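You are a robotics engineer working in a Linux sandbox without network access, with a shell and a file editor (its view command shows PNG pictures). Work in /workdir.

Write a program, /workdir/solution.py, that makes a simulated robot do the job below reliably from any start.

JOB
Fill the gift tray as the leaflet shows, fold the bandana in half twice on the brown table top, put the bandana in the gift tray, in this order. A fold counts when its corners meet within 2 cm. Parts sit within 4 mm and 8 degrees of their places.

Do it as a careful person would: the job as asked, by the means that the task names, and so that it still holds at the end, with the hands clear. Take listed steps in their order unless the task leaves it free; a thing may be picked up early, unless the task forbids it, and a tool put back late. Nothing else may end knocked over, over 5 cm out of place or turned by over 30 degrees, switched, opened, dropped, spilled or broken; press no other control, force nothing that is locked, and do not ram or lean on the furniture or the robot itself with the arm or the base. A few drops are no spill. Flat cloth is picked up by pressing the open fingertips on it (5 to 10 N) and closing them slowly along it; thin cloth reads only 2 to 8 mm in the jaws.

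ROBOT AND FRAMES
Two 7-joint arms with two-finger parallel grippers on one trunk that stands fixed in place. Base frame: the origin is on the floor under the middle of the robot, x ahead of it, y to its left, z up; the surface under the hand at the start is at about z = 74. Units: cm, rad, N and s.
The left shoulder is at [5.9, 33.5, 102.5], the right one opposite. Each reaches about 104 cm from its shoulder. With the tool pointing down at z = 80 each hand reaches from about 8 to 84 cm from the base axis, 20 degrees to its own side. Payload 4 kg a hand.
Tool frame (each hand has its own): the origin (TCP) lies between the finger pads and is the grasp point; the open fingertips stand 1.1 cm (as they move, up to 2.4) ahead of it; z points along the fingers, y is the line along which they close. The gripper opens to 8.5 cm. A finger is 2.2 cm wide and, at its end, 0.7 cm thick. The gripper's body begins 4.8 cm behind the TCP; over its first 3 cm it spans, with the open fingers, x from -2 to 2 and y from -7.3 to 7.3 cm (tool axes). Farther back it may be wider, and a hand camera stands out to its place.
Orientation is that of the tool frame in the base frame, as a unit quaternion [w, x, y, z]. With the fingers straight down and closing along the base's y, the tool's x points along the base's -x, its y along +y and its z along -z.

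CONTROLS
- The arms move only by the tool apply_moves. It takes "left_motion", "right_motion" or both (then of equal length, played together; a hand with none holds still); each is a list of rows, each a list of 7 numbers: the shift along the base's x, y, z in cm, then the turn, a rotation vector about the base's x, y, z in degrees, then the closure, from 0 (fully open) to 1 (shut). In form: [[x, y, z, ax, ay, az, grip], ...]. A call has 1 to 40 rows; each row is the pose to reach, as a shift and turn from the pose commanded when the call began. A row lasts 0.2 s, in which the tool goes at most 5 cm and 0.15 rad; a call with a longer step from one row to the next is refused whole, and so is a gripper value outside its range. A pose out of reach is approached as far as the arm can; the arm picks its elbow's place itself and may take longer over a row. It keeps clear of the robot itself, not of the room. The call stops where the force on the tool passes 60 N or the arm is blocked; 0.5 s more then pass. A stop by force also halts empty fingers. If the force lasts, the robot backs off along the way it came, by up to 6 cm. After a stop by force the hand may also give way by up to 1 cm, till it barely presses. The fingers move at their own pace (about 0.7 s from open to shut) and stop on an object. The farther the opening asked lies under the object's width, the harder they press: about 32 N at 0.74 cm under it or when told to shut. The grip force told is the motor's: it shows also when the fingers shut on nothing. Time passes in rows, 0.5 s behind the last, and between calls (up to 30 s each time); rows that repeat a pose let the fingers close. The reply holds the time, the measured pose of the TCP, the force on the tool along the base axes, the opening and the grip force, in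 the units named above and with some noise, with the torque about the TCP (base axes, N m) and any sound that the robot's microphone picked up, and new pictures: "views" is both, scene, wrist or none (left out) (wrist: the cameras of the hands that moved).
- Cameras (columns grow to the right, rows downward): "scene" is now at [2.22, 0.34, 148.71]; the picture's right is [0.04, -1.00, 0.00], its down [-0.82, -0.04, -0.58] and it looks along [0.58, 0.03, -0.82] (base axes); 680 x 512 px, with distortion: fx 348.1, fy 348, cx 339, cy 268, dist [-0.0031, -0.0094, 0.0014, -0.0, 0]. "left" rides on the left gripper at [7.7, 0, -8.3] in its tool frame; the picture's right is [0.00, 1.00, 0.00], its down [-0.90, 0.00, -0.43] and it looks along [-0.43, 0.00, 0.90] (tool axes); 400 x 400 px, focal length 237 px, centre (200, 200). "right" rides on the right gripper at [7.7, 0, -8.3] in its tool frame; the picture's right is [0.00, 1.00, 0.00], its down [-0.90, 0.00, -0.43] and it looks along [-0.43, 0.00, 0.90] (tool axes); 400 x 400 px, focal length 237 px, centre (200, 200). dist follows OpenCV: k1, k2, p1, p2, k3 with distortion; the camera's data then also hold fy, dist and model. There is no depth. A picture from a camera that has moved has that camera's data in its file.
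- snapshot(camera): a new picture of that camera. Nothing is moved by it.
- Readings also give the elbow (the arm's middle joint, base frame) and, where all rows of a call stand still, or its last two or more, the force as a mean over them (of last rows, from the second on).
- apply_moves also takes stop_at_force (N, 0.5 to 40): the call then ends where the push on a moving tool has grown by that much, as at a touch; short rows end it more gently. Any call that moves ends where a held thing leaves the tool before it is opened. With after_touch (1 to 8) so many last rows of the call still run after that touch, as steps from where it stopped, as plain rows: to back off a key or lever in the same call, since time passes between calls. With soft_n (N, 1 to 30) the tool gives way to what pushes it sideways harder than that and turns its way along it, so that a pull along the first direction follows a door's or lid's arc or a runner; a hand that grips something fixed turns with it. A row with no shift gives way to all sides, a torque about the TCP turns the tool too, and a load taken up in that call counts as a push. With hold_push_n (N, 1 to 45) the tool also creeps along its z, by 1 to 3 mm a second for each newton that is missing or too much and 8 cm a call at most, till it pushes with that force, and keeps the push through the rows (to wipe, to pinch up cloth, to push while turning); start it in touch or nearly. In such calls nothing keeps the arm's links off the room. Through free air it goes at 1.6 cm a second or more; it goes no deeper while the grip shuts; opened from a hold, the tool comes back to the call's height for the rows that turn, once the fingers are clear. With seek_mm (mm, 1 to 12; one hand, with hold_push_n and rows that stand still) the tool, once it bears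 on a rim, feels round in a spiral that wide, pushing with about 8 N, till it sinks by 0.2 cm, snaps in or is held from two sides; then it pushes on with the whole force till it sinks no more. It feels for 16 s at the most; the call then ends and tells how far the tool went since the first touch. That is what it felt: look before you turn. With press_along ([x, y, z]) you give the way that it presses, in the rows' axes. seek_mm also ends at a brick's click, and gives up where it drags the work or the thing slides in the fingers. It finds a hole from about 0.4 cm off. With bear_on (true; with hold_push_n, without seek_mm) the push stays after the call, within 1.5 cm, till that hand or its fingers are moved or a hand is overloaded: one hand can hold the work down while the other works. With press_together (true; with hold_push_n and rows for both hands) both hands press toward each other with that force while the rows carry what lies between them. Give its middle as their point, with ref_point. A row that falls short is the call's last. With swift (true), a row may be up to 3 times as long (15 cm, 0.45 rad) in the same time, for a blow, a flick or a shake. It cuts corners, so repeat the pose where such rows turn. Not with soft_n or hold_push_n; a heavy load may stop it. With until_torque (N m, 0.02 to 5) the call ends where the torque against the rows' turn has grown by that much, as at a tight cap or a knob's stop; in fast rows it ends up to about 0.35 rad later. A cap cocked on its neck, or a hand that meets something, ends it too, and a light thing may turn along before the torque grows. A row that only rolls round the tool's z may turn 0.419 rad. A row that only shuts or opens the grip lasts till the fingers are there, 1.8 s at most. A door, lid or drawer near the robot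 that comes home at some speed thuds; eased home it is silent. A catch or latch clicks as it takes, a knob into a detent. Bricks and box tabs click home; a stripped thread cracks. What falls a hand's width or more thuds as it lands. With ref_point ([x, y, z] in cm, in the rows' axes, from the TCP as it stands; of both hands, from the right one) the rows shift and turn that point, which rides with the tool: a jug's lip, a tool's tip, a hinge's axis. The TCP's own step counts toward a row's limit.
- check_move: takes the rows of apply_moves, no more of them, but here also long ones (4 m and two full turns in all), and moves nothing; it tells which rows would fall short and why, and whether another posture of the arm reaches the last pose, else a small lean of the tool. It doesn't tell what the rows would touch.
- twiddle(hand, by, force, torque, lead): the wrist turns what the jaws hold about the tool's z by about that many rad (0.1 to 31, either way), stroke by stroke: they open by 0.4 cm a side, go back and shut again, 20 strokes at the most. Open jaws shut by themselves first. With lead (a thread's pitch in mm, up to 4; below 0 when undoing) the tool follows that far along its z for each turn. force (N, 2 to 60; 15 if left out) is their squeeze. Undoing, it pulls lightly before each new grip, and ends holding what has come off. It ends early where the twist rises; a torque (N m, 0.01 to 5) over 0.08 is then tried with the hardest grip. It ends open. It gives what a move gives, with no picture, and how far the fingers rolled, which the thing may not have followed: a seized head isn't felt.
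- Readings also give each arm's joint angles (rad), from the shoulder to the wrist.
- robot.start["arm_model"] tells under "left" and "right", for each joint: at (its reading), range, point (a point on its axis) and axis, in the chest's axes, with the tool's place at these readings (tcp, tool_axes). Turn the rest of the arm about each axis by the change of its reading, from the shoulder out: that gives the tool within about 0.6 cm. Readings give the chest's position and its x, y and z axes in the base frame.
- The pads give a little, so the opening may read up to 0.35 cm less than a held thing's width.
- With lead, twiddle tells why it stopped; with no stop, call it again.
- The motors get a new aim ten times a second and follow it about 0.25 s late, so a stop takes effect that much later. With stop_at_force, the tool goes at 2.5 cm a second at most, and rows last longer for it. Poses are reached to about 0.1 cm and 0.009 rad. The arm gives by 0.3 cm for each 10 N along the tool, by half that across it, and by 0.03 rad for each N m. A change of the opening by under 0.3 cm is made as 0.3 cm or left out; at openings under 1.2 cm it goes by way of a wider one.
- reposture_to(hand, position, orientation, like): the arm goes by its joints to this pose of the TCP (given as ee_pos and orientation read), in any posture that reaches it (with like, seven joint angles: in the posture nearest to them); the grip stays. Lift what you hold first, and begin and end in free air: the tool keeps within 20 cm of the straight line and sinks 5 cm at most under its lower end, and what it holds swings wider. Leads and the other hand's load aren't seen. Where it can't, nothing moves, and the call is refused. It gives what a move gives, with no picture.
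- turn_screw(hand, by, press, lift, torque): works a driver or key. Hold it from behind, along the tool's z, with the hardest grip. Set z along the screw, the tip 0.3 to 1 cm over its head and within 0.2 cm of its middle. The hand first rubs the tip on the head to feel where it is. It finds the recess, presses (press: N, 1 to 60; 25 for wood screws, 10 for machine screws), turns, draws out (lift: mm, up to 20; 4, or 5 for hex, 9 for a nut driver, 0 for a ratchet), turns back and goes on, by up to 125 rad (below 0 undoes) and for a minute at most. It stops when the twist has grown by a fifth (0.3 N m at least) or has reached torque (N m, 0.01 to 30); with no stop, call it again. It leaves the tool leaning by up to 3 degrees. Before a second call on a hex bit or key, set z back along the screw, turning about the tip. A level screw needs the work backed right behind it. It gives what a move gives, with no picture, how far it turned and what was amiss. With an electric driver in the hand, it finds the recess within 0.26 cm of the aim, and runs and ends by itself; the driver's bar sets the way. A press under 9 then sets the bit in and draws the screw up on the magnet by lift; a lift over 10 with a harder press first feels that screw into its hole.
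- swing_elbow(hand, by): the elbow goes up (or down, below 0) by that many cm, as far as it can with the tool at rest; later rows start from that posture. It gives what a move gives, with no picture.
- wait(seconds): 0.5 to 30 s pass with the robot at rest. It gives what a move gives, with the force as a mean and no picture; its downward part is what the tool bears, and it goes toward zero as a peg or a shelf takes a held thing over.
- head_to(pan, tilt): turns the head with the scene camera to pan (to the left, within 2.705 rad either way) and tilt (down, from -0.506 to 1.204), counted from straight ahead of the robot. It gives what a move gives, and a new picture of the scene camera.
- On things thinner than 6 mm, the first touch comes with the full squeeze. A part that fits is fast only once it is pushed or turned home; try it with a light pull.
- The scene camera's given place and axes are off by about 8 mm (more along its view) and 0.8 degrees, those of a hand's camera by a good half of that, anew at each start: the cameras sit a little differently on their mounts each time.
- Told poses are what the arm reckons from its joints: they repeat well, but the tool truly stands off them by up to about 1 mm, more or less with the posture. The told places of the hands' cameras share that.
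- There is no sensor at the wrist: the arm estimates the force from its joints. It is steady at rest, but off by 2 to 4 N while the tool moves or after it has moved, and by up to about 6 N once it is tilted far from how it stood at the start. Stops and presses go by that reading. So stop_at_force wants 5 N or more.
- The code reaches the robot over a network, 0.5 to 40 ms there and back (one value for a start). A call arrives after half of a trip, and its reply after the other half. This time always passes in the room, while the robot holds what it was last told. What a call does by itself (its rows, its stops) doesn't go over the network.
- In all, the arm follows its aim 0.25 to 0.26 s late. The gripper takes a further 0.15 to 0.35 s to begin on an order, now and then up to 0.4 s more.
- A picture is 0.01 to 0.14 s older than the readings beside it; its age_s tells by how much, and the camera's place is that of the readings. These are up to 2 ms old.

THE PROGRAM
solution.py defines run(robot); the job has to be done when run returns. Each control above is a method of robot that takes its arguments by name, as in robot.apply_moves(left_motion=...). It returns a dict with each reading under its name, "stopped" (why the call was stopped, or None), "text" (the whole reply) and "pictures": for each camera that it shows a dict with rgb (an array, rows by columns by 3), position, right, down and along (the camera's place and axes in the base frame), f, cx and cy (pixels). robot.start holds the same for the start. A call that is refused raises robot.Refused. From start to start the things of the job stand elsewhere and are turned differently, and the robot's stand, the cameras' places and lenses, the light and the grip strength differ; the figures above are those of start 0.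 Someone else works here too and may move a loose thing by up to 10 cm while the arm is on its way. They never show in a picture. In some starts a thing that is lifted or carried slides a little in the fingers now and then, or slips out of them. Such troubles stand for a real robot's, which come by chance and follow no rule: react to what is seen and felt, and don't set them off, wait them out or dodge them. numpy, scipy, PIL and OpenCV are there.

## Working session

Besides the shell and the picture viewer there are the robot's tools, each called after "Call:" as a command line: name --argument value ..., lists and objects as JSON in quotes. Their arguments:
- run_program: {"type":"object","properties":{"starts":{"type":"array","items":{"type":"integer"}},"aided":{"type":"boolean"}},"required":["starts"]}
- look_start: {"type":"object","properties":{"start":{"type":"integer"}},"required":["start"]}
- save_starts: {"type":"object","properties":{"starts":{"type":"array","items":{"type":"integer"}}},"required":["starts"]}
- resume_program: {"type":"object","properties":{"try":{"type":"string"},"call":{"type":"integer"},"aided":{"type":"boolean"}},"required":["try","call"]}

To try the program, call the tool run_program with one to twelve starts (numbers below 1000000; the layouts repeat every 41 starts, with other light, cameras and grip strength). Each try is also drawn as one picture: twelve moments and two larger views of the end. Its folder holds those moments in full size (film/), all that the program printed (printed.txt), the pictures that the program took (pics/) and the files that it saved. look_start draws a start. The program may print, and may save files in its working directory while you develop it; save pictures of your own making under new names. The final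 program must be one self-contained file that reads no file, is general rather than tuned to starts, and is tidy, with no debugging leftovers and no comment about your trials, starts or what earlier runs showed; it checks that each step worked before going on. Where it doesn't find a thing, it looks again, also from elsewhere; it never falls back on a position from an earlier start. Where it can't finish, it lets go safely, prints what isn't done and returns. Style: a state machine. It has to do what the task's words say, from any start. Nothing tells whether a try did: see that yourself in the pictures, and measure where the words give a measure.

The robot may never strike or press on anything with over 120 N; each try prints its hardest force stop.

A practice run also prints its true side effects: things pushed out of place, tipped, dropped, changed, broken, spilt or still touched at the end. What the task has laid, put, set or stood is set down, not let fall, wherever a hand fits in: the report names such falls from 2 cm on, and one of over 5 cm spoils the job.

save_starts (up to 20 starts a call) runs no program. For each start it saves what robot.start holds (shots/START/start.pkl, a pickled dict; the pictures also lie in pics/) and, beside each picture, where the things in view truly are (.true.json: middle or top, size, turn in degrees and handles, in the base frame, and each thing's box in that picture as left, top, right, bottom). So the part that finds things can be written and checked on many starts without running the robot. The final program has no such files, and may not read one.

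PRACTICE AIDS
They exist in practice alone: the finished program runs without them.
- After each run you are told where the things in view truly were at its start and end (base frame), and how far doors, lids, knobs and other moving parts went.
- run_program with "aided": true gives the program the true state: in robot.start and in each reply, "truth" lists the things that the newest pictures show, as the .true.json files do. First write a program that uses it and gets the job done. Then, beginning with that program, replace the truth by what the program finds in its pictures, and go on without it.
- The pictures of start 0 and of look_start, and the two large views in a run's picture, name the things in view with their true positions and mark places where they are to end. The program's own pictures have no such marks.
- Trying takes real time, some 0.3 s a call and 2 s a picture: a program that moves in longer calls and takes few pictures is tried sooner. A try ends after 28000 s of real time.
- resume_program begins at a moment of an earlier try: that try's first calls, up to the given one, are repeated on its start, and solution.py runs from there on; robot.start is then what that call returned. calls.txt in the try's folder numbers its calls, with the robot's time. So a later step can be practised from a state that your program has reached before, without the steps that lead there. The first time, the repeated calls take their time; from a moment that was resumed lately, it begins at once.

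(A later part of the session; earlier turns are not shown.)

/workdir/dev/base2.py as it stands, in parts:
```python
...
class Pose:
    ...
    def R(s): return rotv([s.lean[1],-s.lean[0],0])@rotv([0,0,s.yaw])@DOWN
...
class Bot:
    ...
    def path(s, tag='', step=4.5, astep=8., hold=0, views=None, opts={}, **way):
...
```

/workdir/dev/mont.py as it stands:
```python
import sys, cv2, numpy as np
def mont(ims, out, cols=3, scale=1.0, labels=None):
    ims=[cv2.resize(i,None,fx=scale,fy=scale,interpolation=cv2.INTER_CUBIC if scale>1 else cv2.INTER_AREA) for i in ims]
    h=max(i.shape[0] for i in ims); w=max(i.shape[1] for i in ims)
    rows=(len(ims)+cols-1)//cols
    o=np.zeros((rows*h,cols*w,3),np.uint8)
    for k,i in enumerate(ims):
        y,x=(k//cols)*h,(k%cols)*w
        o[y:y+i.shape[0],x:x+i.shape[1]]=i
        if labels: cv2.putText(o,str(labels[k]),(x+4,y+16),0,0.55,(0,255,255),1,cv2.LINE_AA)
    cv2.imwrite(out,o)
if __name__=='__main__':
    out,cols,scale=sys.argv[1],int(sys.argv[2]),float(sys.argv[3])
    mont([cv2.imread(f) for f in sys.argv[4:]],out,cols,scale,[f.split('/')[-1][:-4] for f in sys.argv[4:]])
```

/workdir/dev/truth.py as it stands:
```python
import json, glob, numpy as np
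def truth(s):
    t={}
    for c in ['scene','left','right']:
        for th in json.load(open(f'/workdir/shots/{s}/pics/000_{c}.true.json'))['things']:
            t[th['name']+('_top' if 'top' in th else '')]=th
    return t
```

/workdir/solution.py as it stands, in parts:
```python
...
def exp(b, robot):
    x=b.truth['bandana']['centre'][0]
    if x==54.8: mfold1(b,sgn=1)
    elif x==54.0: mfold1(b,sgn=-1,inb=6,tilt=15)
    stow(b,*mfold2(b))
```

View /workdir/tmp/m.png

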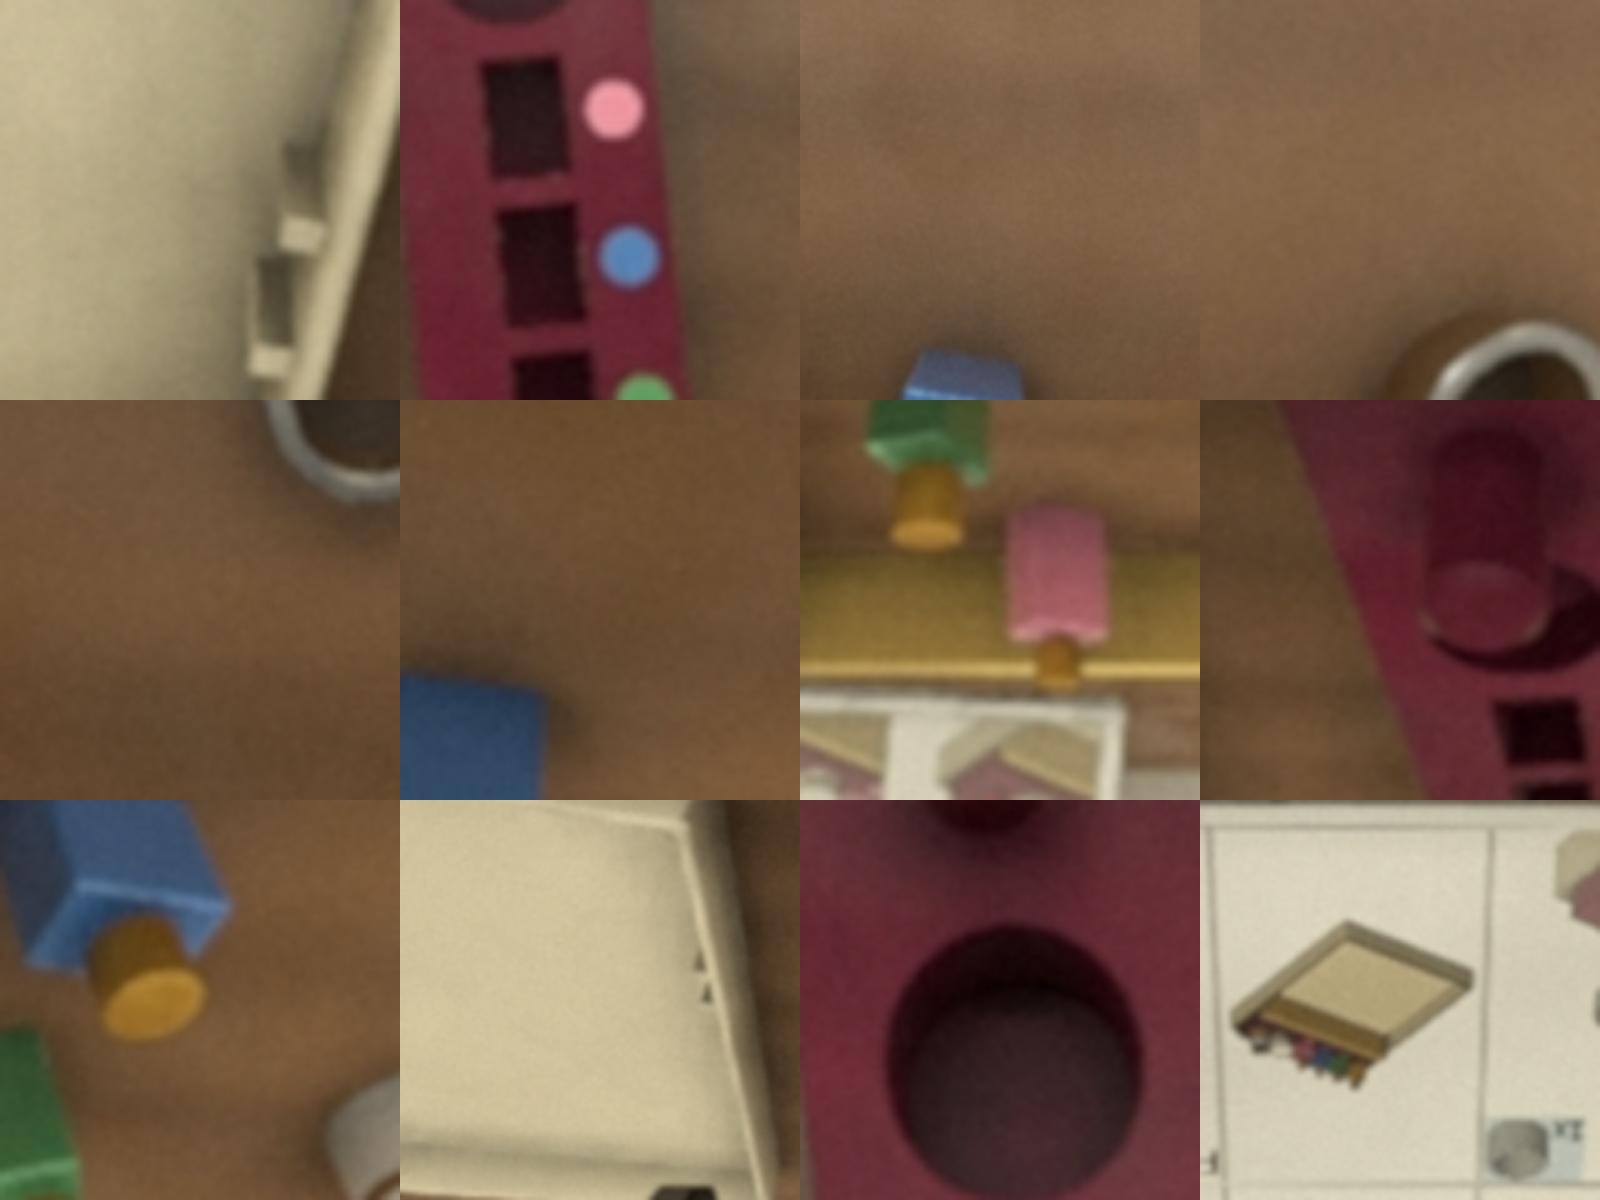

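```bash
mkdir -p /workdir/src; cd /workdir; cat > src/a_geom.py <<'E'
import itertools

import cv2
import numpy as np
from scipy import ndimage
from scipy.spatial.transform import Rotation

# ---------------------------------------------------------------- geometry

UP = np.array([0., 0., 1.])
norm = np.linalg.norm


def vec(*values):
    return np.array(values, float)


def unit(v):
    return np.asarray(v, float) / max(norm(v), 1e-9)


def at_height(p, z):
    return vec(p[0], p[1], z)


def level(v):
    return unit(at_height(v, 0))


def heading(v):
    return np.degrees(np.arctan2(v[1], v[0]))


def towards(degrees):
    return vec(np.cos(np.radians(degrees)), np.sin(np.radians(degrees)), 0)


def turn(rotation_vector):
    """The rotation matrix of a rotation vector in degrees."""
    return cv2.Rodrigues(np.radians(np.asarray(rotation_vector, float)))[0]


def turn_of(matrix):
    return Rotation.from_matrix(matrix).as_rotvec(degrees=True)


def angle_between(a, b):
    return np.degrees(np.arccos(np.clip(unit(a) @ unit(b), -1, 1)))


def nearest_turn(angle, reference, period=360):
    return angle + period * round((reference - angle) / period)


class Frame:
    """A rigid placement: frame(points) maps points out of it, a @ b chains two."""

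    def __init__(self, p=(0, 0, 0), R=np.eye(3)):
        self.p, self.R = np.array(p, float), np.array(R, float)

    def __call__(self, points):
        return np.asarray(points, float) @ self.R.T + self.p

    def __matmul__(self, other):
        return Frame(self(other.p), self.R @ other.R)

    @property
    def inv(self):
        return Frame(-self.R.T @ self.p, self.R.T)

    def shifted(self, by):
        return Frame(self.p + by, self.R)

    def turned(self, rotation_vector):
        """Turned about its own origin, by a vector in the outer axes."""
        return Frame(self.p, turn(rotation_vector) @ self.R)


def frame(x=0., y=0., z=0., yaw=0.):
    return Frame((x, y, z), turn((0, 0, yaw)))


class Solid:
    """An upright box or cylinder in the frame of the thing that it belongs to."""

    def __init__(self, x, y, size, z0, z1, colour=None):
        self.round = np.isscalar(size)
        sx, sy = (size, size) if self.round else size
        self.mid, self.half = vec(x, y, (z0 + z1) / 2), vec(sx, sy, z1 - z0) / 2
        self.colour = colour

    def distance(self, points):
        """How far the points lie outside; below zero inside."""
        q = np.abs(points - self.mid)
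        if self.round:
            q = np.stack([np.hypot(q[..., 0], q[..., 1]), q[..., 2]], -1) - self.half[1:]
        else:
            q = q - self.half
        return norm(np.maximum(q, 0), axis=-1) + np.minimum(q.max(-1), 0)

    def hides(self, points, eye, grow=0.):
        """Whether the solid lies between each point and the eye."""
        o, d, half = points - self.mid, eye - points, self.half + grow
        d = np.where(np.abs(d) < 1e-9, 1e-9, d)
        a, b = (-half - o) / d, (half - o) / d
        enter, leave = np.minimum(a, b).max(1), np.maximum(a, b).min(1)
        if self.round:
            dd, od = (d[:, :2] ** 2).sum(1), (o * d)[:, :2].sum(1)
            root = np.sqrt(np.maximum(od ** 2 - dd * ((o[:, :2] ** 2).sum(1) - half[0] ** 2), 0))
            enter, leave = np.maximum(enter, (-od - root) / dd), np.minimum(leave, (root - od) / dd)
        return np.minimum(leave, 1) > np.maximum(enter, 0)

    def skin(self, step):
        """Points on the surface, and the outward area vector that each stands for."""
        def spread(half):
            n = max(2, int(round(2 * half / step)))
            return ((np.arange(n) + .5) / n * 2 - 1) * half, 2 * half / n
        rows = []
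        for axis in [2] if self.round else range(3):
            i, j = (axis + 1) % 3, (axis + 2) % 3
            (us, du), (vs, dv) = spread(self.half[i]), spread(self.half[j])
            for u, v, side in itertools.product(us, vs, (-1, 1)):
                if not self.round or np.hypot(u, v) < self.half[0]:
                    rows.append(np.r_[np.roll([side * self.half[axis], u, v], axis), np.roll([side * du * dv, 0, 0], axis)])
        if self.round:
            (arcs, du), (zs, dv) = spread(np.pi * self.half[0]), spread(self.half[2])
            for arc, z in itertools.product(arcs, zs):
                out = towards(np.degrees(arc / self.half[0]))
                rows.append(np.r_[out * self.half[0] + z * UP, out * du * dv])
        return np.array(rows)[:, :3] + self.mid, np.array(rows)[:, 3:]


def line(a, b, step=.3):
    """An edge as rows of point and direction."""
    a, b = vec(*a), vec(*b)
    n = int(np.clip(norm(b - a) / step, 2, 24))
    margin = min(.25 / norm(b - a), .3)
    return np.c_[a + np.linspace(margin, 1 - margin, n)[:, None] * (b - a), np.tile(unit(b - a), (n, 1))]


def circle(x, y, z, diameter):
    a = np.linspace(0, 2 * np.pi, int(8 + 8 * diameter), endpoint=False)
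    c, s = np.cos(a), np.sin(a)
    return np.c_[x + c * diameter / 2, y + s * diameter / 2, 0 * a + z, -s, c, 0 * a]


def rectangle(x, y, z, size):
    corners = [(x + i * size[0] / 2, y + j * size[1] / 2, z) for i, j in ((-1, -1), (1, -1), (1, 1), (-1, 1))]
    return np.vstack([line(corners[k - 1], corners[k]) for k in range(4)])


def box_edges(size, z0, z1):
    posts = [line((i * size[0] / 2, j * size[1] / 2, z0), (i * size[0] / 2, j * size[1] / 2, z1))
             for i in (-1, 1) for j in (-1, 1)]
    return np.vstack([rectangle(0, 0, z0, size), rectangle(0, 0, z1, size)] + posts)
E
cat > dev/meas.py <<'E'
import sys,pickle; sys.path.insert(0,'/workdir/dev')
exec(open('/workdir/src/a_geom.py').read())
from mont import mont
np.set_printoptions(precision=3,suppress=True,linewidth=200)
class View:
    def __init__(s,pic,tool=None,w=8.5):
        s.rgb=pic['rgb']; s.told=Frame(pic['position'],Rotation.from_matrix(np.array([pic['right'],pic['down'],pic['along']]).T).as_matrix())
        s.f=vec(pic['f'],pic.get('fy',pic['f'])); s.c=vec(pic['cx'],pic['cy'])-.5; s.tool=tool; s.w=w
        s.soft=cv2.GaussianBlur(s.rgb.astype(np.float32),(0,0),.7)
    def cam(s,m): return s.told@Frame(m[:3],turn(m[3:]))
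    def project(s,X,m):
        q=s.cam(m).inv(X); return q[...,:2]/q[...,2:]*s.f+s.c
    def sample(s,uv): return cv2.remap(s.soft,uv[...,0].astype(np.float32),uv[...,1].astype(np.float32),cv2.INTER_CUBIC,borderMode=cv2.BORDER_REPLICATE)
def tip(w): return 1.1+np.sqrt(32.66-(w/2-0.55)**2)-4.355
def fingers(w):
    t=tip(w)
    return [Solid(0,s*(w/2+.65),(2.7,1.9),t-3.6,t+.25) for s in(-1,1)]+[Solid(0,s*(w/2+1.6),(3.6,3.8),t-7,t-2.7) for s in(-1,1)]
D=dict(ih=3.2,il=20.,iw=5.6,px=-8.,pp=3.,py=0.,pl=2.7,pw=1.9,dx=-8.,dy=-1.9,dd=1.1,wx=4.6,wy=0.,wd=3.4,gx=8.3,gy=0.,gd=1.7,gh=6.6,
 tl=28.4,tw=21.8,th=3.,ml=2.4,mw=1.6,mh=3.8,cd=1.1,ch=5.,bl=20.9,bw=1.2,bh=3.6,od=3.2,oh=3.3,rd=2.6,ri=2.,rh=1.5)
def models(d):
    g=type('',(),d); M={}
    M['insert']=([Solid(0,0,(g.il,g.iw),0,g.ih),Solid(g.gx,g.gy,g.gd,g.ih,g.gh)],lambda:[box_edges((20,5.6),0,3.2)*np.r_[g.il/20,g.iw/5.6,g.ih/3.2,1,1,1]]+[rectangle(0,0,0,(2.7,1.9))*np.r_[g.pl/2.7,g.pw/1.9,1,1,1,1]+np.r_[g.px+k*g.pp,g.py,g.ih,0,0,0] for k in range(4)]+[C(g.dx+k*g.pp,g.dy,g.ih,g.dd) for k in range(4)]+[C(g.wx,g.wy,g.ih,g.wd),C(g.gx,g.gy,g.gh,g.gd)])
    M['tray']=([Solid(s*(g.tw/2-.2),0,(.4,g.tl),0,g.th) for s in(-1,1)]+[Solid(0,s*(g.tl/2-.2),(g.tw,.4),0,g.th) for s in(-1,1)]+[Solid(0,0,(g.tw,g.tl),0,.4)],lambda:[box_edges((21.8,28.4),0,3)*np.r_[g.tw/21.8,g.tl/28.4,g.th/3,1,1,1]])
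    for n in 'ygbp': M[n]=([Solid(0,0,(g.ml,g.mw),0,g.mh),Solid(0,0,g.cd,g.mh,g.ch)],lambda:[box_edges((2.4,1.6),0,3.8)*np.r_[g.ml/2.4,g.mw/1.6,g.mh/3.8,1,1,1],C(0,0,g.ch,g.cd)])
    M['bar']=([Solid(0,0,(g.bl,g.bw),0,g.bh)],lambda:[box_edges((20.9,1.2),0,3.6)*np.r_[g.bl/20.9,g.bw/1.2,g.bh/3.6,1,1,1]])
    M['pot']=([Solid(0,0,g.od,0,g.oh)],lambda:[C(0,0,0,g.od),C(0,0,g.oh,g.od)])
    for n in['gold','silver']: M[n]=([Solid(0,0,g.rd,0,g.rh)],lambda:[C(0,0,g.rh,g.rd),C(0,0,g.rh,g.ri)])
    return {k:(v[0],np.vstack(v[1]())) for k,v in M.items()}
def C(x,y,z,d): return circle(0,0,0,2)*np.r_[d/2,d/2,1,1,1,1]+np.r_[x,y,z,0,0,0]
L=pickle.load(open('/workdir/runs/004_start0/log.pkl','rb'))
qm=lambda q:Rotation.from_quat([*q[1:],q[0]]).as_matrix()
V=[View(r['pictures']['right'],Frame(r['right_ee_pos'],qm(r['right_orientation']))) for r in [pickle.load(open('/workdir/shots/0/start.pkl','rb'))]+[r for t,r in L if r.get('pictures',{}).get('right')][:-1]]
P=dict(insert=[52.6,-9.8,-174],tray=[55.1,-31.2,78],y=[70.9,-9.4,-170],g=[49.9,-1,21],b=[43.3,-1.8,80],p=[62,2,62],bar=[66,-1.5,-90],pot=[51.4,8.2,0],gold=[35.7,-11.8,0],silver=[42.2,9.1,0])
N=list(P); K=list(D)
x=np.r_[np.zeros(6),np.ravel([P[n] for n in N]),[D[k] for k in K]]; x0=x.copy()
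def unpack(x): return x[:6],{n:frame(x[6+3*i],x[7+3*i],74,x[8+3*i]) for i,n in enumerate(N)},models(dict(zip(K,x[36:])))
def search(v,uv,n,sig):
    s=np.arange(-3*sig-1,3*sig+1.01,.5); prof=v.sample(uv[:,None]+n[:,None]*s[None,:,None])
    g=norm(prof[:,2:]-prof[:,:-2],axis=2); s=s[1:-1]
    pk=np.zeros(g.shape,bool); pk[:,1:-1]=(g[:,1:-1]>=g[:,2:])&(g[:,1:-1]>=g[:,:-2])
    k=np.clip((pk*np.minimum(g,25)*np.exp(-s**2/2/sig**2)).argmax(1),1,len(s)-2); i=np.arange(len(k))
    a,b,c=g[i,k-1],g[i,k],g[i,k+1]
    return s[k]+.25*(a-c)/np.minimum(a-2*b+c,-1e-6),np.clip((b-3)/10,0,1)*pk[i,k]
def run(x,sig,free,draw=False):
    m,F,M=unpack(x); obs=[]; ims=[]
    for v in V:
        eye=v.cam(m).p; im=cv2.resize(v.rgb[:,:,::-1],None,fx=2,fy=2,interpolation=cv2.INTER_CUBIC)
        for n in N:
            E=M[n][1]; X=F[n](E[:,:3]); uv=v.project(X,m); t=v.project(F[n](E[:,:3]+.05*E[:,3:]),m)-uv; t/=norm(t,axis=1)[:,None]
            ok=(uv>5).all(1)&(uv<395).all(1)&(v.cam(m).inv(X)[:,2]>3)
            for o in N:
                for s in M[o][0]: ok&=~s.hides(F[o].inv(X),F[o].inv(eye),-.03 if o==n else .1)
            for s in fingers(8.5): ok&=~s.hides(v.tool.inv(X),v.tool.inv(v.told.p))
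            if ok.sum()<3: continue
            nn=t[ok][:,::-1]*[1,-1]; d,w=search(v,uv[ok],nn,sig); obs.append((v,n,ok,nn,uv[ok]+nn*d[:,None],w))
            for u,ww in zip(uv[ok],w): cv2.circle(im,tuple(np.round((u+.5)*2*8-4).astype(int)),8,(0,255,0) if ww>.3 else (0,0,255),-1,cv2.LINE_AA,3)
        ims.append(im)
    if draw: return ims
    def res(x):
        m,F,M=unpack(x); return np.concatenate([((v.project(F[n](M[n][1][ok,:3]),m)-u)*nn).sum(1) for v,n,ok,nn,u,w in obs])
    w=np.concatenate([o[-1] for o in obs]); r=res(x); J=np.array([(res(x+1e-3*np.eye(len(x))[i])-r)/1e-3 for i in free]).T
    dx=np.zeros(len(free))
    for _ in range(5):
        e=r+J@dx; W=w/(1+(e/(.4*sig))**2)**2
        dx=-np.linalg.solve(J.T@(W[:,None]*J)+np.eye(len(free))*1.,J.T@(W*r))
    x=x.copy(); x[free]+=dx; print(sig,np.median(abs(e[w>.3])).round(3),x[:6]); return x
if __name__=='__main__':
    for sig in[6,5,4,4]: x=run(x,sig,list(range(6)))
    for sig in[4,4,3,3,3,2,2,2,1.5,1.5,1,1]: x=run(x,sig,list(range(len(x))))
    print(dict(zip(N,x[6:36].reshape(-1,3).round(2).tolist()))); print(dict(zip(K,x[36:].round(2).tolist())))
    pickle.dump(x,open('/workdir/tmp/x.pkl','wb'))
    I=run(x,1,[],True); mont([I[i] for i in(1,4,6,7)],'/workdir/tmp/m.png',2)
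E
time python3 dev/meas.py
```

```text
6 2.395 [ 0.36  -0.183 -0.026  0.019 -0.408 -0.362]
5 1.396 [ 0.566 -0.415  0.257 -0.109 -0.523 -0.362]
4 0.974 [ 0.533 -0.456  0.443 -0.038 -0.332 -0.242]
4 0.948 [ 0.512 -0.501  0.494 -0.097 -0.242 -0.205]
4 0.516 [ 0.714 -0.506  0.539 -0.174 -0.125 -0.205]
4 0.335 [ 0.962 -0.541  0.541 -0.17  -0.034 -0.186]
3 0.318 [ 1.194 -0.555  0.541 -0.174 -0.036 -0.186]
3 0.32 [ 1.378 -0.555  0.541 -0.176 -0.036 -0.188]
3 0.316 [ 1.525 -0.553  0.54  -0.175 -0.035 -0.188]
2 0.297 [ 1.628 -0.556  0.541 -0.177 -0.038 -0.192]
2 0.295 [ 1.71  -0.56   0.541 -0.18  -0.036 -0.195]
2 0.298 [ 1.781 -0.56   0.539 -0.178 -0.038 -0.196]
1.5 0.292 [ 1.819 -0.566  0.539 -0.182 -0.039 -0.199]
1.5 0.294 [ 1.868 -0.564  0.538 -0.181 -0.041 -0.2  ]
1 0.289 [ 1.879 -0.566  0.539 -0.181 -0.043 -0.203]
1 0.286 [ 1.9   -0.567  0.537 -0.179 -0.044 -0.204]
{'insert': [52.29, -8.36, -174.09], 'tray': [55.1, -29.74, 78.32], 'y': [70.93, -7.9, -170.23], 'g': [49.93, 0.49, 21.9], 'b': [43.29, -0.35, 80.04], 'p': [61.99, 3.5, 61.88], 'bar': [66.05, -0.05, -90.1], 'pot': [51.38, 9.76, -0.0], 'gold': [35.71, -10.29, -0.0], 'silver': [42.14, 10.54, 0.0]}
{'ih': 3.75, 'il': 19.42, 'iw': 5.55, 'px': -8.15, 'pp': 3.11, 'py': 0.0, 'pl': 3.11, 'pw': 1.66, 'dx': -8.5, 'dy': -1.85, 'dd': 1.19, 'wx': 4.44, 'wy': 0.01, 'wd': 3.29, 'gx': 8.09, 'gy': 0.01, 'gd': 1.5, 'gh': 6.58, 'tl': 28.37, 'tw': 21.87, 'th': 3.0, 'ml': 2.36, 'mw': 1.5, 'mh': 3.41, 'cd': 1.29, 'ch': 4.91, 'bl': 20.9, 'bw': 1.26, 'bh': 3.47, 'od': 3.2, 'oh': 3.19, 'rd': 2.61, 'ri': 1.92, 'rh': 1.45}
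real	0m14.119s
user	0m15.270s
sys	0m0.220s
```

View /workdir/tmp/m.png

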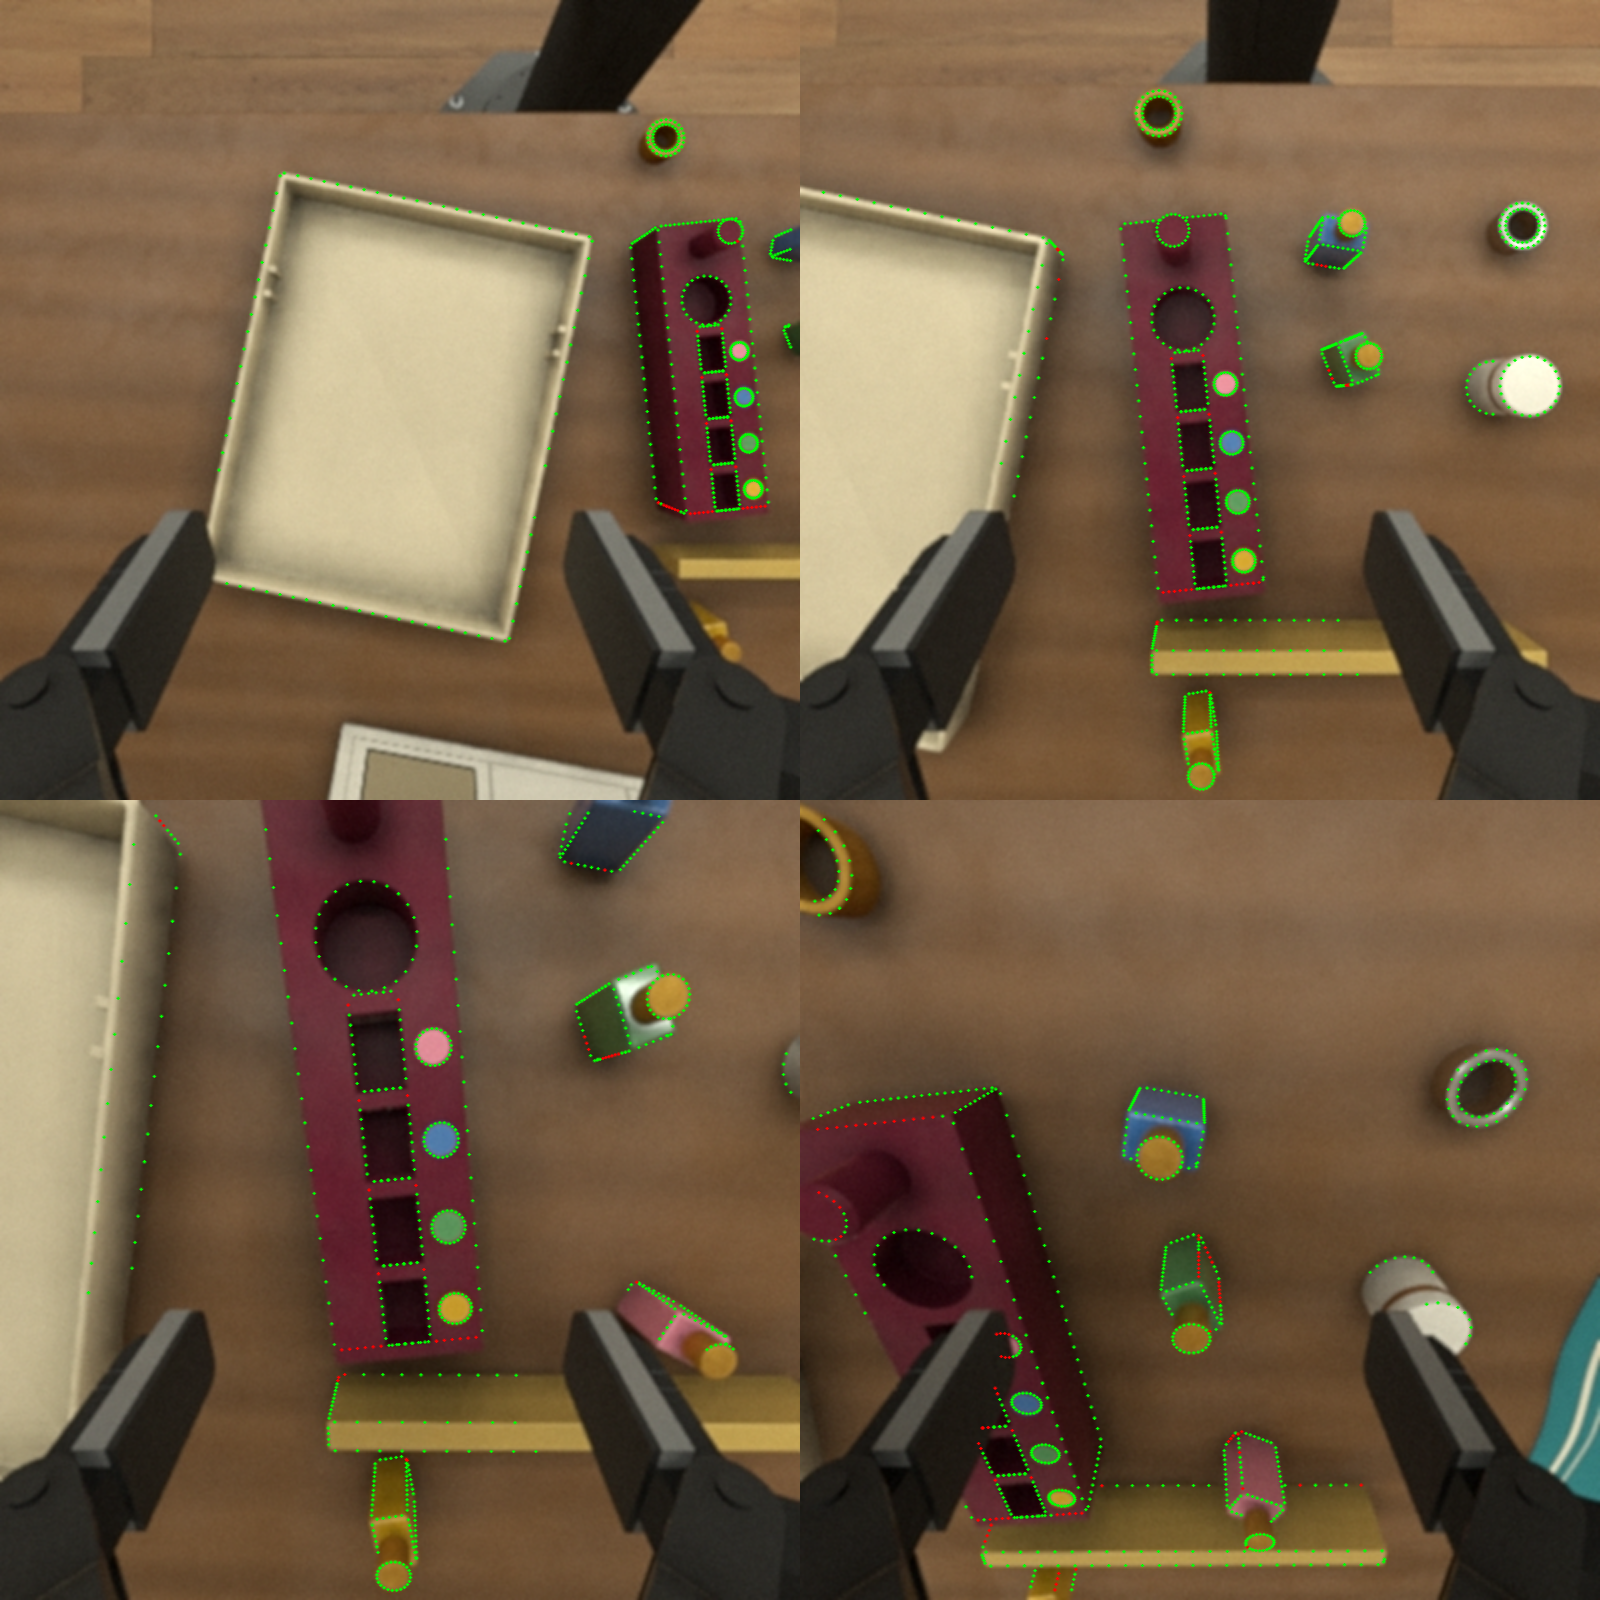

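```bash
cd /workdir; sed -i 's/ih=3.2,il=20.,iw=5.6,px=-8.,pp=3.,py=0.,pl=2.7,pw=1.9,dx=-8.,dy=-1.9,dd=1.1,wx=4.6,wy=0.,wd=3.4,gx=8.3,gy=0.,gd=1.7/ih=3.8,il=20.,iw=5.6,px=-8.2,pp=3.1,py=0.,pl=2.5,pw=1.7,dx=-8.2,dy=-1.85,dd=1.2,wx=4.7,wy=0.,wd=3.3,gx=8.4,gy=0.,gd=1.5/; s/mh=3.8,cd=1.1/mh=3.45,cd=1.3/; s/range(len(x))))/[i for i in range(len(x)) if i!=10]))/' dev/meas.py; python3 dev/meas.py | tail -3
cat > tmp/r.py <<'E'
import sys; sys.path.insert(0,'/workdir/dev')
from meas import *
x=pickle.load(open('tmp/x.pkl','rb')); m,F,M=unpack(x)
def rect(v,Fr,cx,cy,z,w,h,s):
    xs,ys=np.meshgrid(cx+(np.arange(w*s)+.5)/s-w/2,cy-(np.arange(h*s)+.5)/s+h/2)
    uv=v.project(Fr(np.stack([xs,ys,0*xs+z],-1)),m).astype(np.float32)
    return cv2.remap(v.rgb[:,:,::-1].copy(),uv[...,0],uv[...,1],cv2.INTER_CUBIC)
a=[np.clip(rect(V[i],F['insert'],0,0,x[36],21,4,70)*2.2,0,255).astype(np.uint8) for i in(5,6)]
b=np.hstack([rect(V[i],F['tray'],sx*10.4,7.3,3,3,4,100) for i,sx in((2,-1),(3,1),(6,1),(5,1))])
for k in range(41):
    if k%5==0: b[min(k*10,399),::6]=(0,0,255)
b[::6,::50]=(0,0,255)
cv2.imwrite('tmp/m.png',np.vstack(a+[np.pad(b,((0,0),(0,1470-b.shape[1]),(0,0)))]))
E
python3 tmp/r.py
```

```text
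1 0.278 [ 0.439 -0.585  0.516 -0.174 -0.051 -0.209]
{'insert': [52.55, -9.8, -174.09], 'tray': [55.07, -31.2, 78.31], 'y': [70.92, -9.36, -170.1], 'g': [49.91, -0.98, 21.94], 'b': [43.27, -1.81, 80.08], 'p': [61.98, 2.03, 63.71], 'bar': [66.03, -1.51, -90.09], 'pot': [51.37, 8.28, -0.0], 'gold': [35.68, -11.75, -0.0], 'silver': [42.11, 9.08, 0.0]}
{'ih': 3.77, 'il': 20.0, 'iw': 5.54, 'px': -8.18, 'pp': 3.1, 'py': -0.01, 'pl': 2.47, 'pw': 1.66, 'dx': -8.2, 'dy': -1.85, 'dd': 1.2, 'wx': 4.74, 'wy': -0.0, 'wd': 3.29, 'gx': 8.38, 'gy': -0.01, 'gd': 1.51, 'gh': 6.59, 'tl': 28.37, 'tw': 21.87, 'th': 3.02, 'ml': 2.37, 'mw': 1.49, 'mh': 3.41, 'cd': 1.29, 'ch': 4.92, 'bl': 20.89, 'bw': 1.25, 'bh': 3.48, 'od': 3.22, 'oh': 3.19, 'rd': 2.61, 'ri': 1.93, 'rh': 1.45}
```

View /workdir/tmp/m.png

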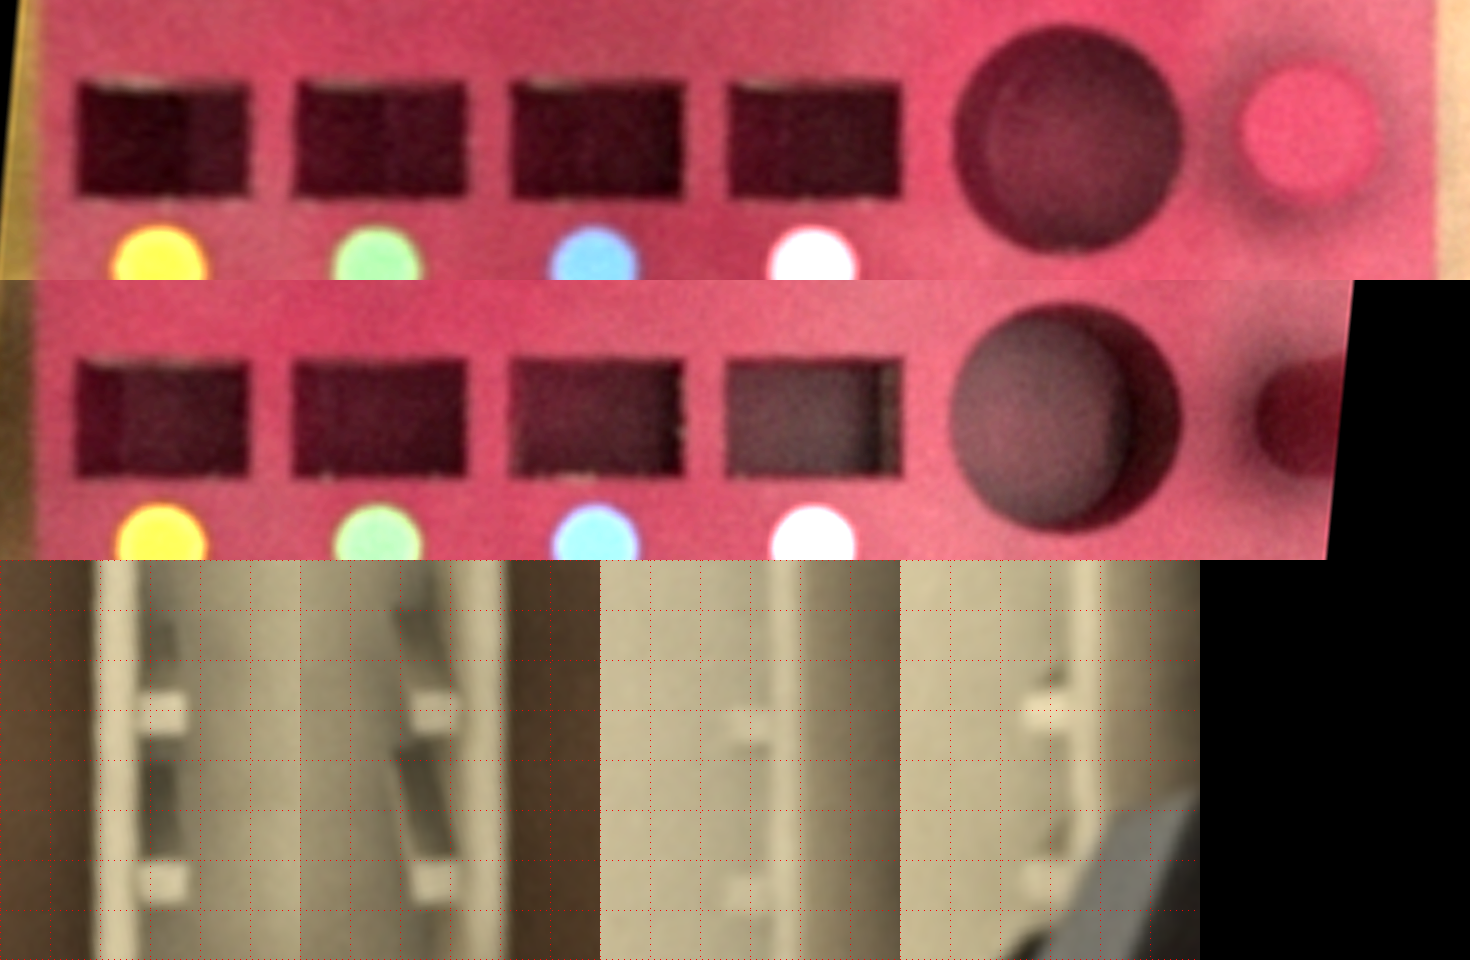

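```bash
cd /workdir; cat > tmp/r.py <<'E'
import sys; sys.path.insert(0,'/workdir/dev')
from truth import truth
exec(open('src/a_geom.py').read())
S=vec(5.9,-33.5); SL=vec(5.9,33.5)
for s in range(40):
    t=truth(s); T=t['gift tray']; F=frame(*T['centre'][:2],0,T['yaw'])
    d=[norm(F(vec(x,y,0))[:2]-S) for x,y in((0,6.9),(-8.2,10.9),(1.1,10.9),(8.4,10.9),(0,-3.9))]
    names=['divider bar','velvet insert','yellow miniature','green miniature','blue miniature','pink miniature','hand cream pot','gold scarf ring','silver scarf ring']
    tb=t['brown table top_top']['top']; b=t['bandana']['centre']; lf=t.get('leaflet')
    print(s,'tray',*np.round(T['centre'][:2]).astype(int),'edge',round(tb[0]-36.5),'places',*np.round(d).astype(int),'| parts',*[round(norm(t[n]['centre'][:2]-S)) if n in t else -1 for n in names],'| cloth',round(b[0]),round(b[1]),'| leaf',*([round(lf['centre'][0]-tb[0]),round(lf['centre'][1]-tb[1]),lf['yaw']] if lf else []))
E
python3 tmp/r.py
```

```text
0 tray 55 -31 edge 34 places 43 37 39 42 53 | parts 68 52 69 55 49 66 62 37 56 | cloth 56 33 | leaf
1 tray 57 -46 edge 34 places 51 42 51 58 54 | parts 73 55 68 45 47 51 35 40 41 | cloth 56 23 | leaf 16 -36 -91.0
2 tray 58 -39 edge 39 places 48 39 47 53 55 | parts 71 61 43 67 48 75 51 60 50 | cloth 62 34 | leaf
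3 tray 54 -55 edge 34 places 48 53 45 39 55 | parts 62 70 37 46 45 51 52 50 57 | cloth 53 17 | leaf
4 tray 54 -40 edge 29 places 55 57 59 62 45 | parts 68 56 49 57 42 37 27 37 41 | cloth 53 28 | leaf
5 tray 58 -39 edge 39 places 55 64 55 48 52 | parts 72 62 53 44 50 76 63 50 48 | cloth 63 32 | leaf
6 tray 47 -37 edge 34 places 41 34 43 50 41 | parts 63 71 50 51 52 56 63 61 47 | cloth 55 29 | leaf
7 tray 72 -43 edge 44 places 73 76 77 79 62 | parts 72 63 49 83 47 52 54 70 86 | cloth 62 27 | leaf
8 tray 58 -49 edge 34 places 52 43 52 59 56 | parts 63 61 71 38 50 48 47 38 44 | cloth 60 23 | leaf 16 -29 -77.0
9 tray 52 -42 edge 29 places 40 37 36 36 50 | parts 60 53 31 37 67 70 35 44 50 | cloth 54 23 | leaf
10 tray 60 -48 edge 44 places 56 65 55 48 57 | parts 82 65 54 60 50 69 52 65 47 | cloth 68 30 | leaf
11 tray 59 -44 edge 34 places 59 58 63 68 51 | parts 64 57 64 75 75 54 47 38 48 | cloth 58 29 | leaf 23 -16 -89.0
12 tray 58 -38 edge 34 places 58 57 62 66 50 | parts 73 64 59 42 58 46 33 75 51 | cloth 55 29 | leaf 20 -26 -82.0
13 tray 53 -39 edge 34 places 48 56 47 40 47 | parts 67 57 76 42 51 49 42 57 77 | cloth 58 32 | leaf 15 -35 -101.0
14 tray 70 -54 edge 49 places 61 61 57 55 71 | parts 85 68 46 64 57 64 57 56 56 | cloth 72 19 | leaf
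15 tray 62 -49 edge 34 places 60 53 62 69 58 | parts 76 64 40 58 50 53 42 61 50 | cloth 54 26 | leaf
16 tray 68 -52 edge 44 places 66 74 65 58 66 | parts 76 61 71 48 57 71 52 53 51 | cloth 64 16 | leaf
17 tray 71 -57 edge 44 places 76 78 80 83 66 | parts 71 64 79 54 54 50 66 55 76 | cloth 63 13 | leaf
18 tray 56 -56 edge 34 places 62 67 66 66 51 | parts 58 52 53 62 42 48 45 30 63 | cloth 54 12 | leaf
19 tray 61 -50 edge 34 places 57 66 57 50 58 | parts 71 58 48 50 42 39 48 43 48 | cloth 60 24 | leaf
20 tray 51 -42 edge 29 places 45 37 46 53 47 | parts 60 51 62 36 57 41 46 39 66 | cloth 51 31 | leaf
21 tray 61 -56 edge 39 places 60 52 61 69 60 | parts 61 60 73 53 54 55 37 47 47 | cloth 60 14 | leaf
22 tray 55 -49 edge 39 places 58 60 62 64 48 | parts 70 57 39 53 64 47 51 45 44 | cloth 63 20 | leaf 18 -34 -76.0
23 tray 53 -51 edge 29 places 57 62 61 61 46 | parts 46 47 57 32 41 31 51 63 62 | cloth 50 20 | leaf 21 -31 -79.0
24 tray 66 -37 edge 44 places 63 57 65 72 60 | parts 85 72 58 60 61 55 61 55 49 | cloth 69 33 | leaf
25 tray 72 -51 edge 49 places 74 75 78 82 65 | parts 80 67 73 44 55 55 52 50 62 | cloth 70 19 | leaf
26 tray 64 -50 edge 39 places 58 49 58 65 62 | parts 67 56 48 70 37 52 45 57 42 | cloth 61 20 | leaf
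27 tray 64 -61 edge 39 places 65 74 66 59 63 | parts 65 58 50 70 58 45 39 41 72 | cloth 63 15 | leaf
28 tray 61 -59 edge 34 places 57 48 55 62 63 | parts 61 54 67 69 36 66 50 40 45 | cloth 54 12 | leaf
29 tray 70 -56 edge 44 places 73 72 77 82 65 | parts 74 65 63 56 64 71 81 55 42 | cloth 64 18 | leaf
30 tray 54 -52 edge 34 places 58 62 62 64 48 | parts 61 56 40 36 41 51 50 41 47 | cloth 58 19 | leaf
31 tray 55 -30 edge 29 places 42 37 39 42 53 | parts 70 56 53 46 32 51 68 42 49 | cloth 50 29 | leaf
32 tray 65 -45 edge 39 places 63 72 64 58 59 | parts 70 64 42 46 52 79 47 49 74 | cloth 61 23 | leaf
33 tray 66 -54 edge 39 places 60 67 58 51 65 | parts 65 55 76 42 46 53 62 44 48 | cloth 57 22 | leaf
34 tray 56 -54 edge 34 places 58 55 62 68 53 | parts 65 56 47 72 43 49 28 34 44 | cloth 54 19 | leaf
35 tray 49 -46 edge 29 places 52 54 56 58 42 | parts 54 47 59 63 31 29 37 30 38 | cloth 52 17 | leaf 20 -34 -93.0
36 tray 56 -39 edge 29 places 50 43 52 59 51 | parts 60 55 36 45 49 67 42 66 50 | cloth 51 26 | leaf 22 -31 -99.0
37 tray 54 -58 edge 34 places 60 64 64 66 50 | parts 68 45 47 37 49 72 58 37 32 | cloth 55 13 | leaf
38 tray 50 -47 edge 34 places 50 59 52 47 44 | parts 68 59 46 47 50 44 33 41 48 | cloth 57 27 | leaf 16 -20 -109.0
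39 tray 58 -42 edge 34 places 51 58 49 42 54 | parts 67 59 51 44 58 46 53 51 56 | cloth 58 28 | leaf 16 -34 -92.0
```

```bash
cd /workdir; python3 - <<'E'
import sys; sys.path.insert(0,'dev')
from mont import mont
import cv2
S=[1,3,7,8,10,13,14,17,21,24,29,36]
mont([cv2.imread(f'shots/{s}/pics/000_scene.png')[90:380,120:620] for s in S],'tmp/m.png',3,1.0,S)
E
```

```text
(no output)
```

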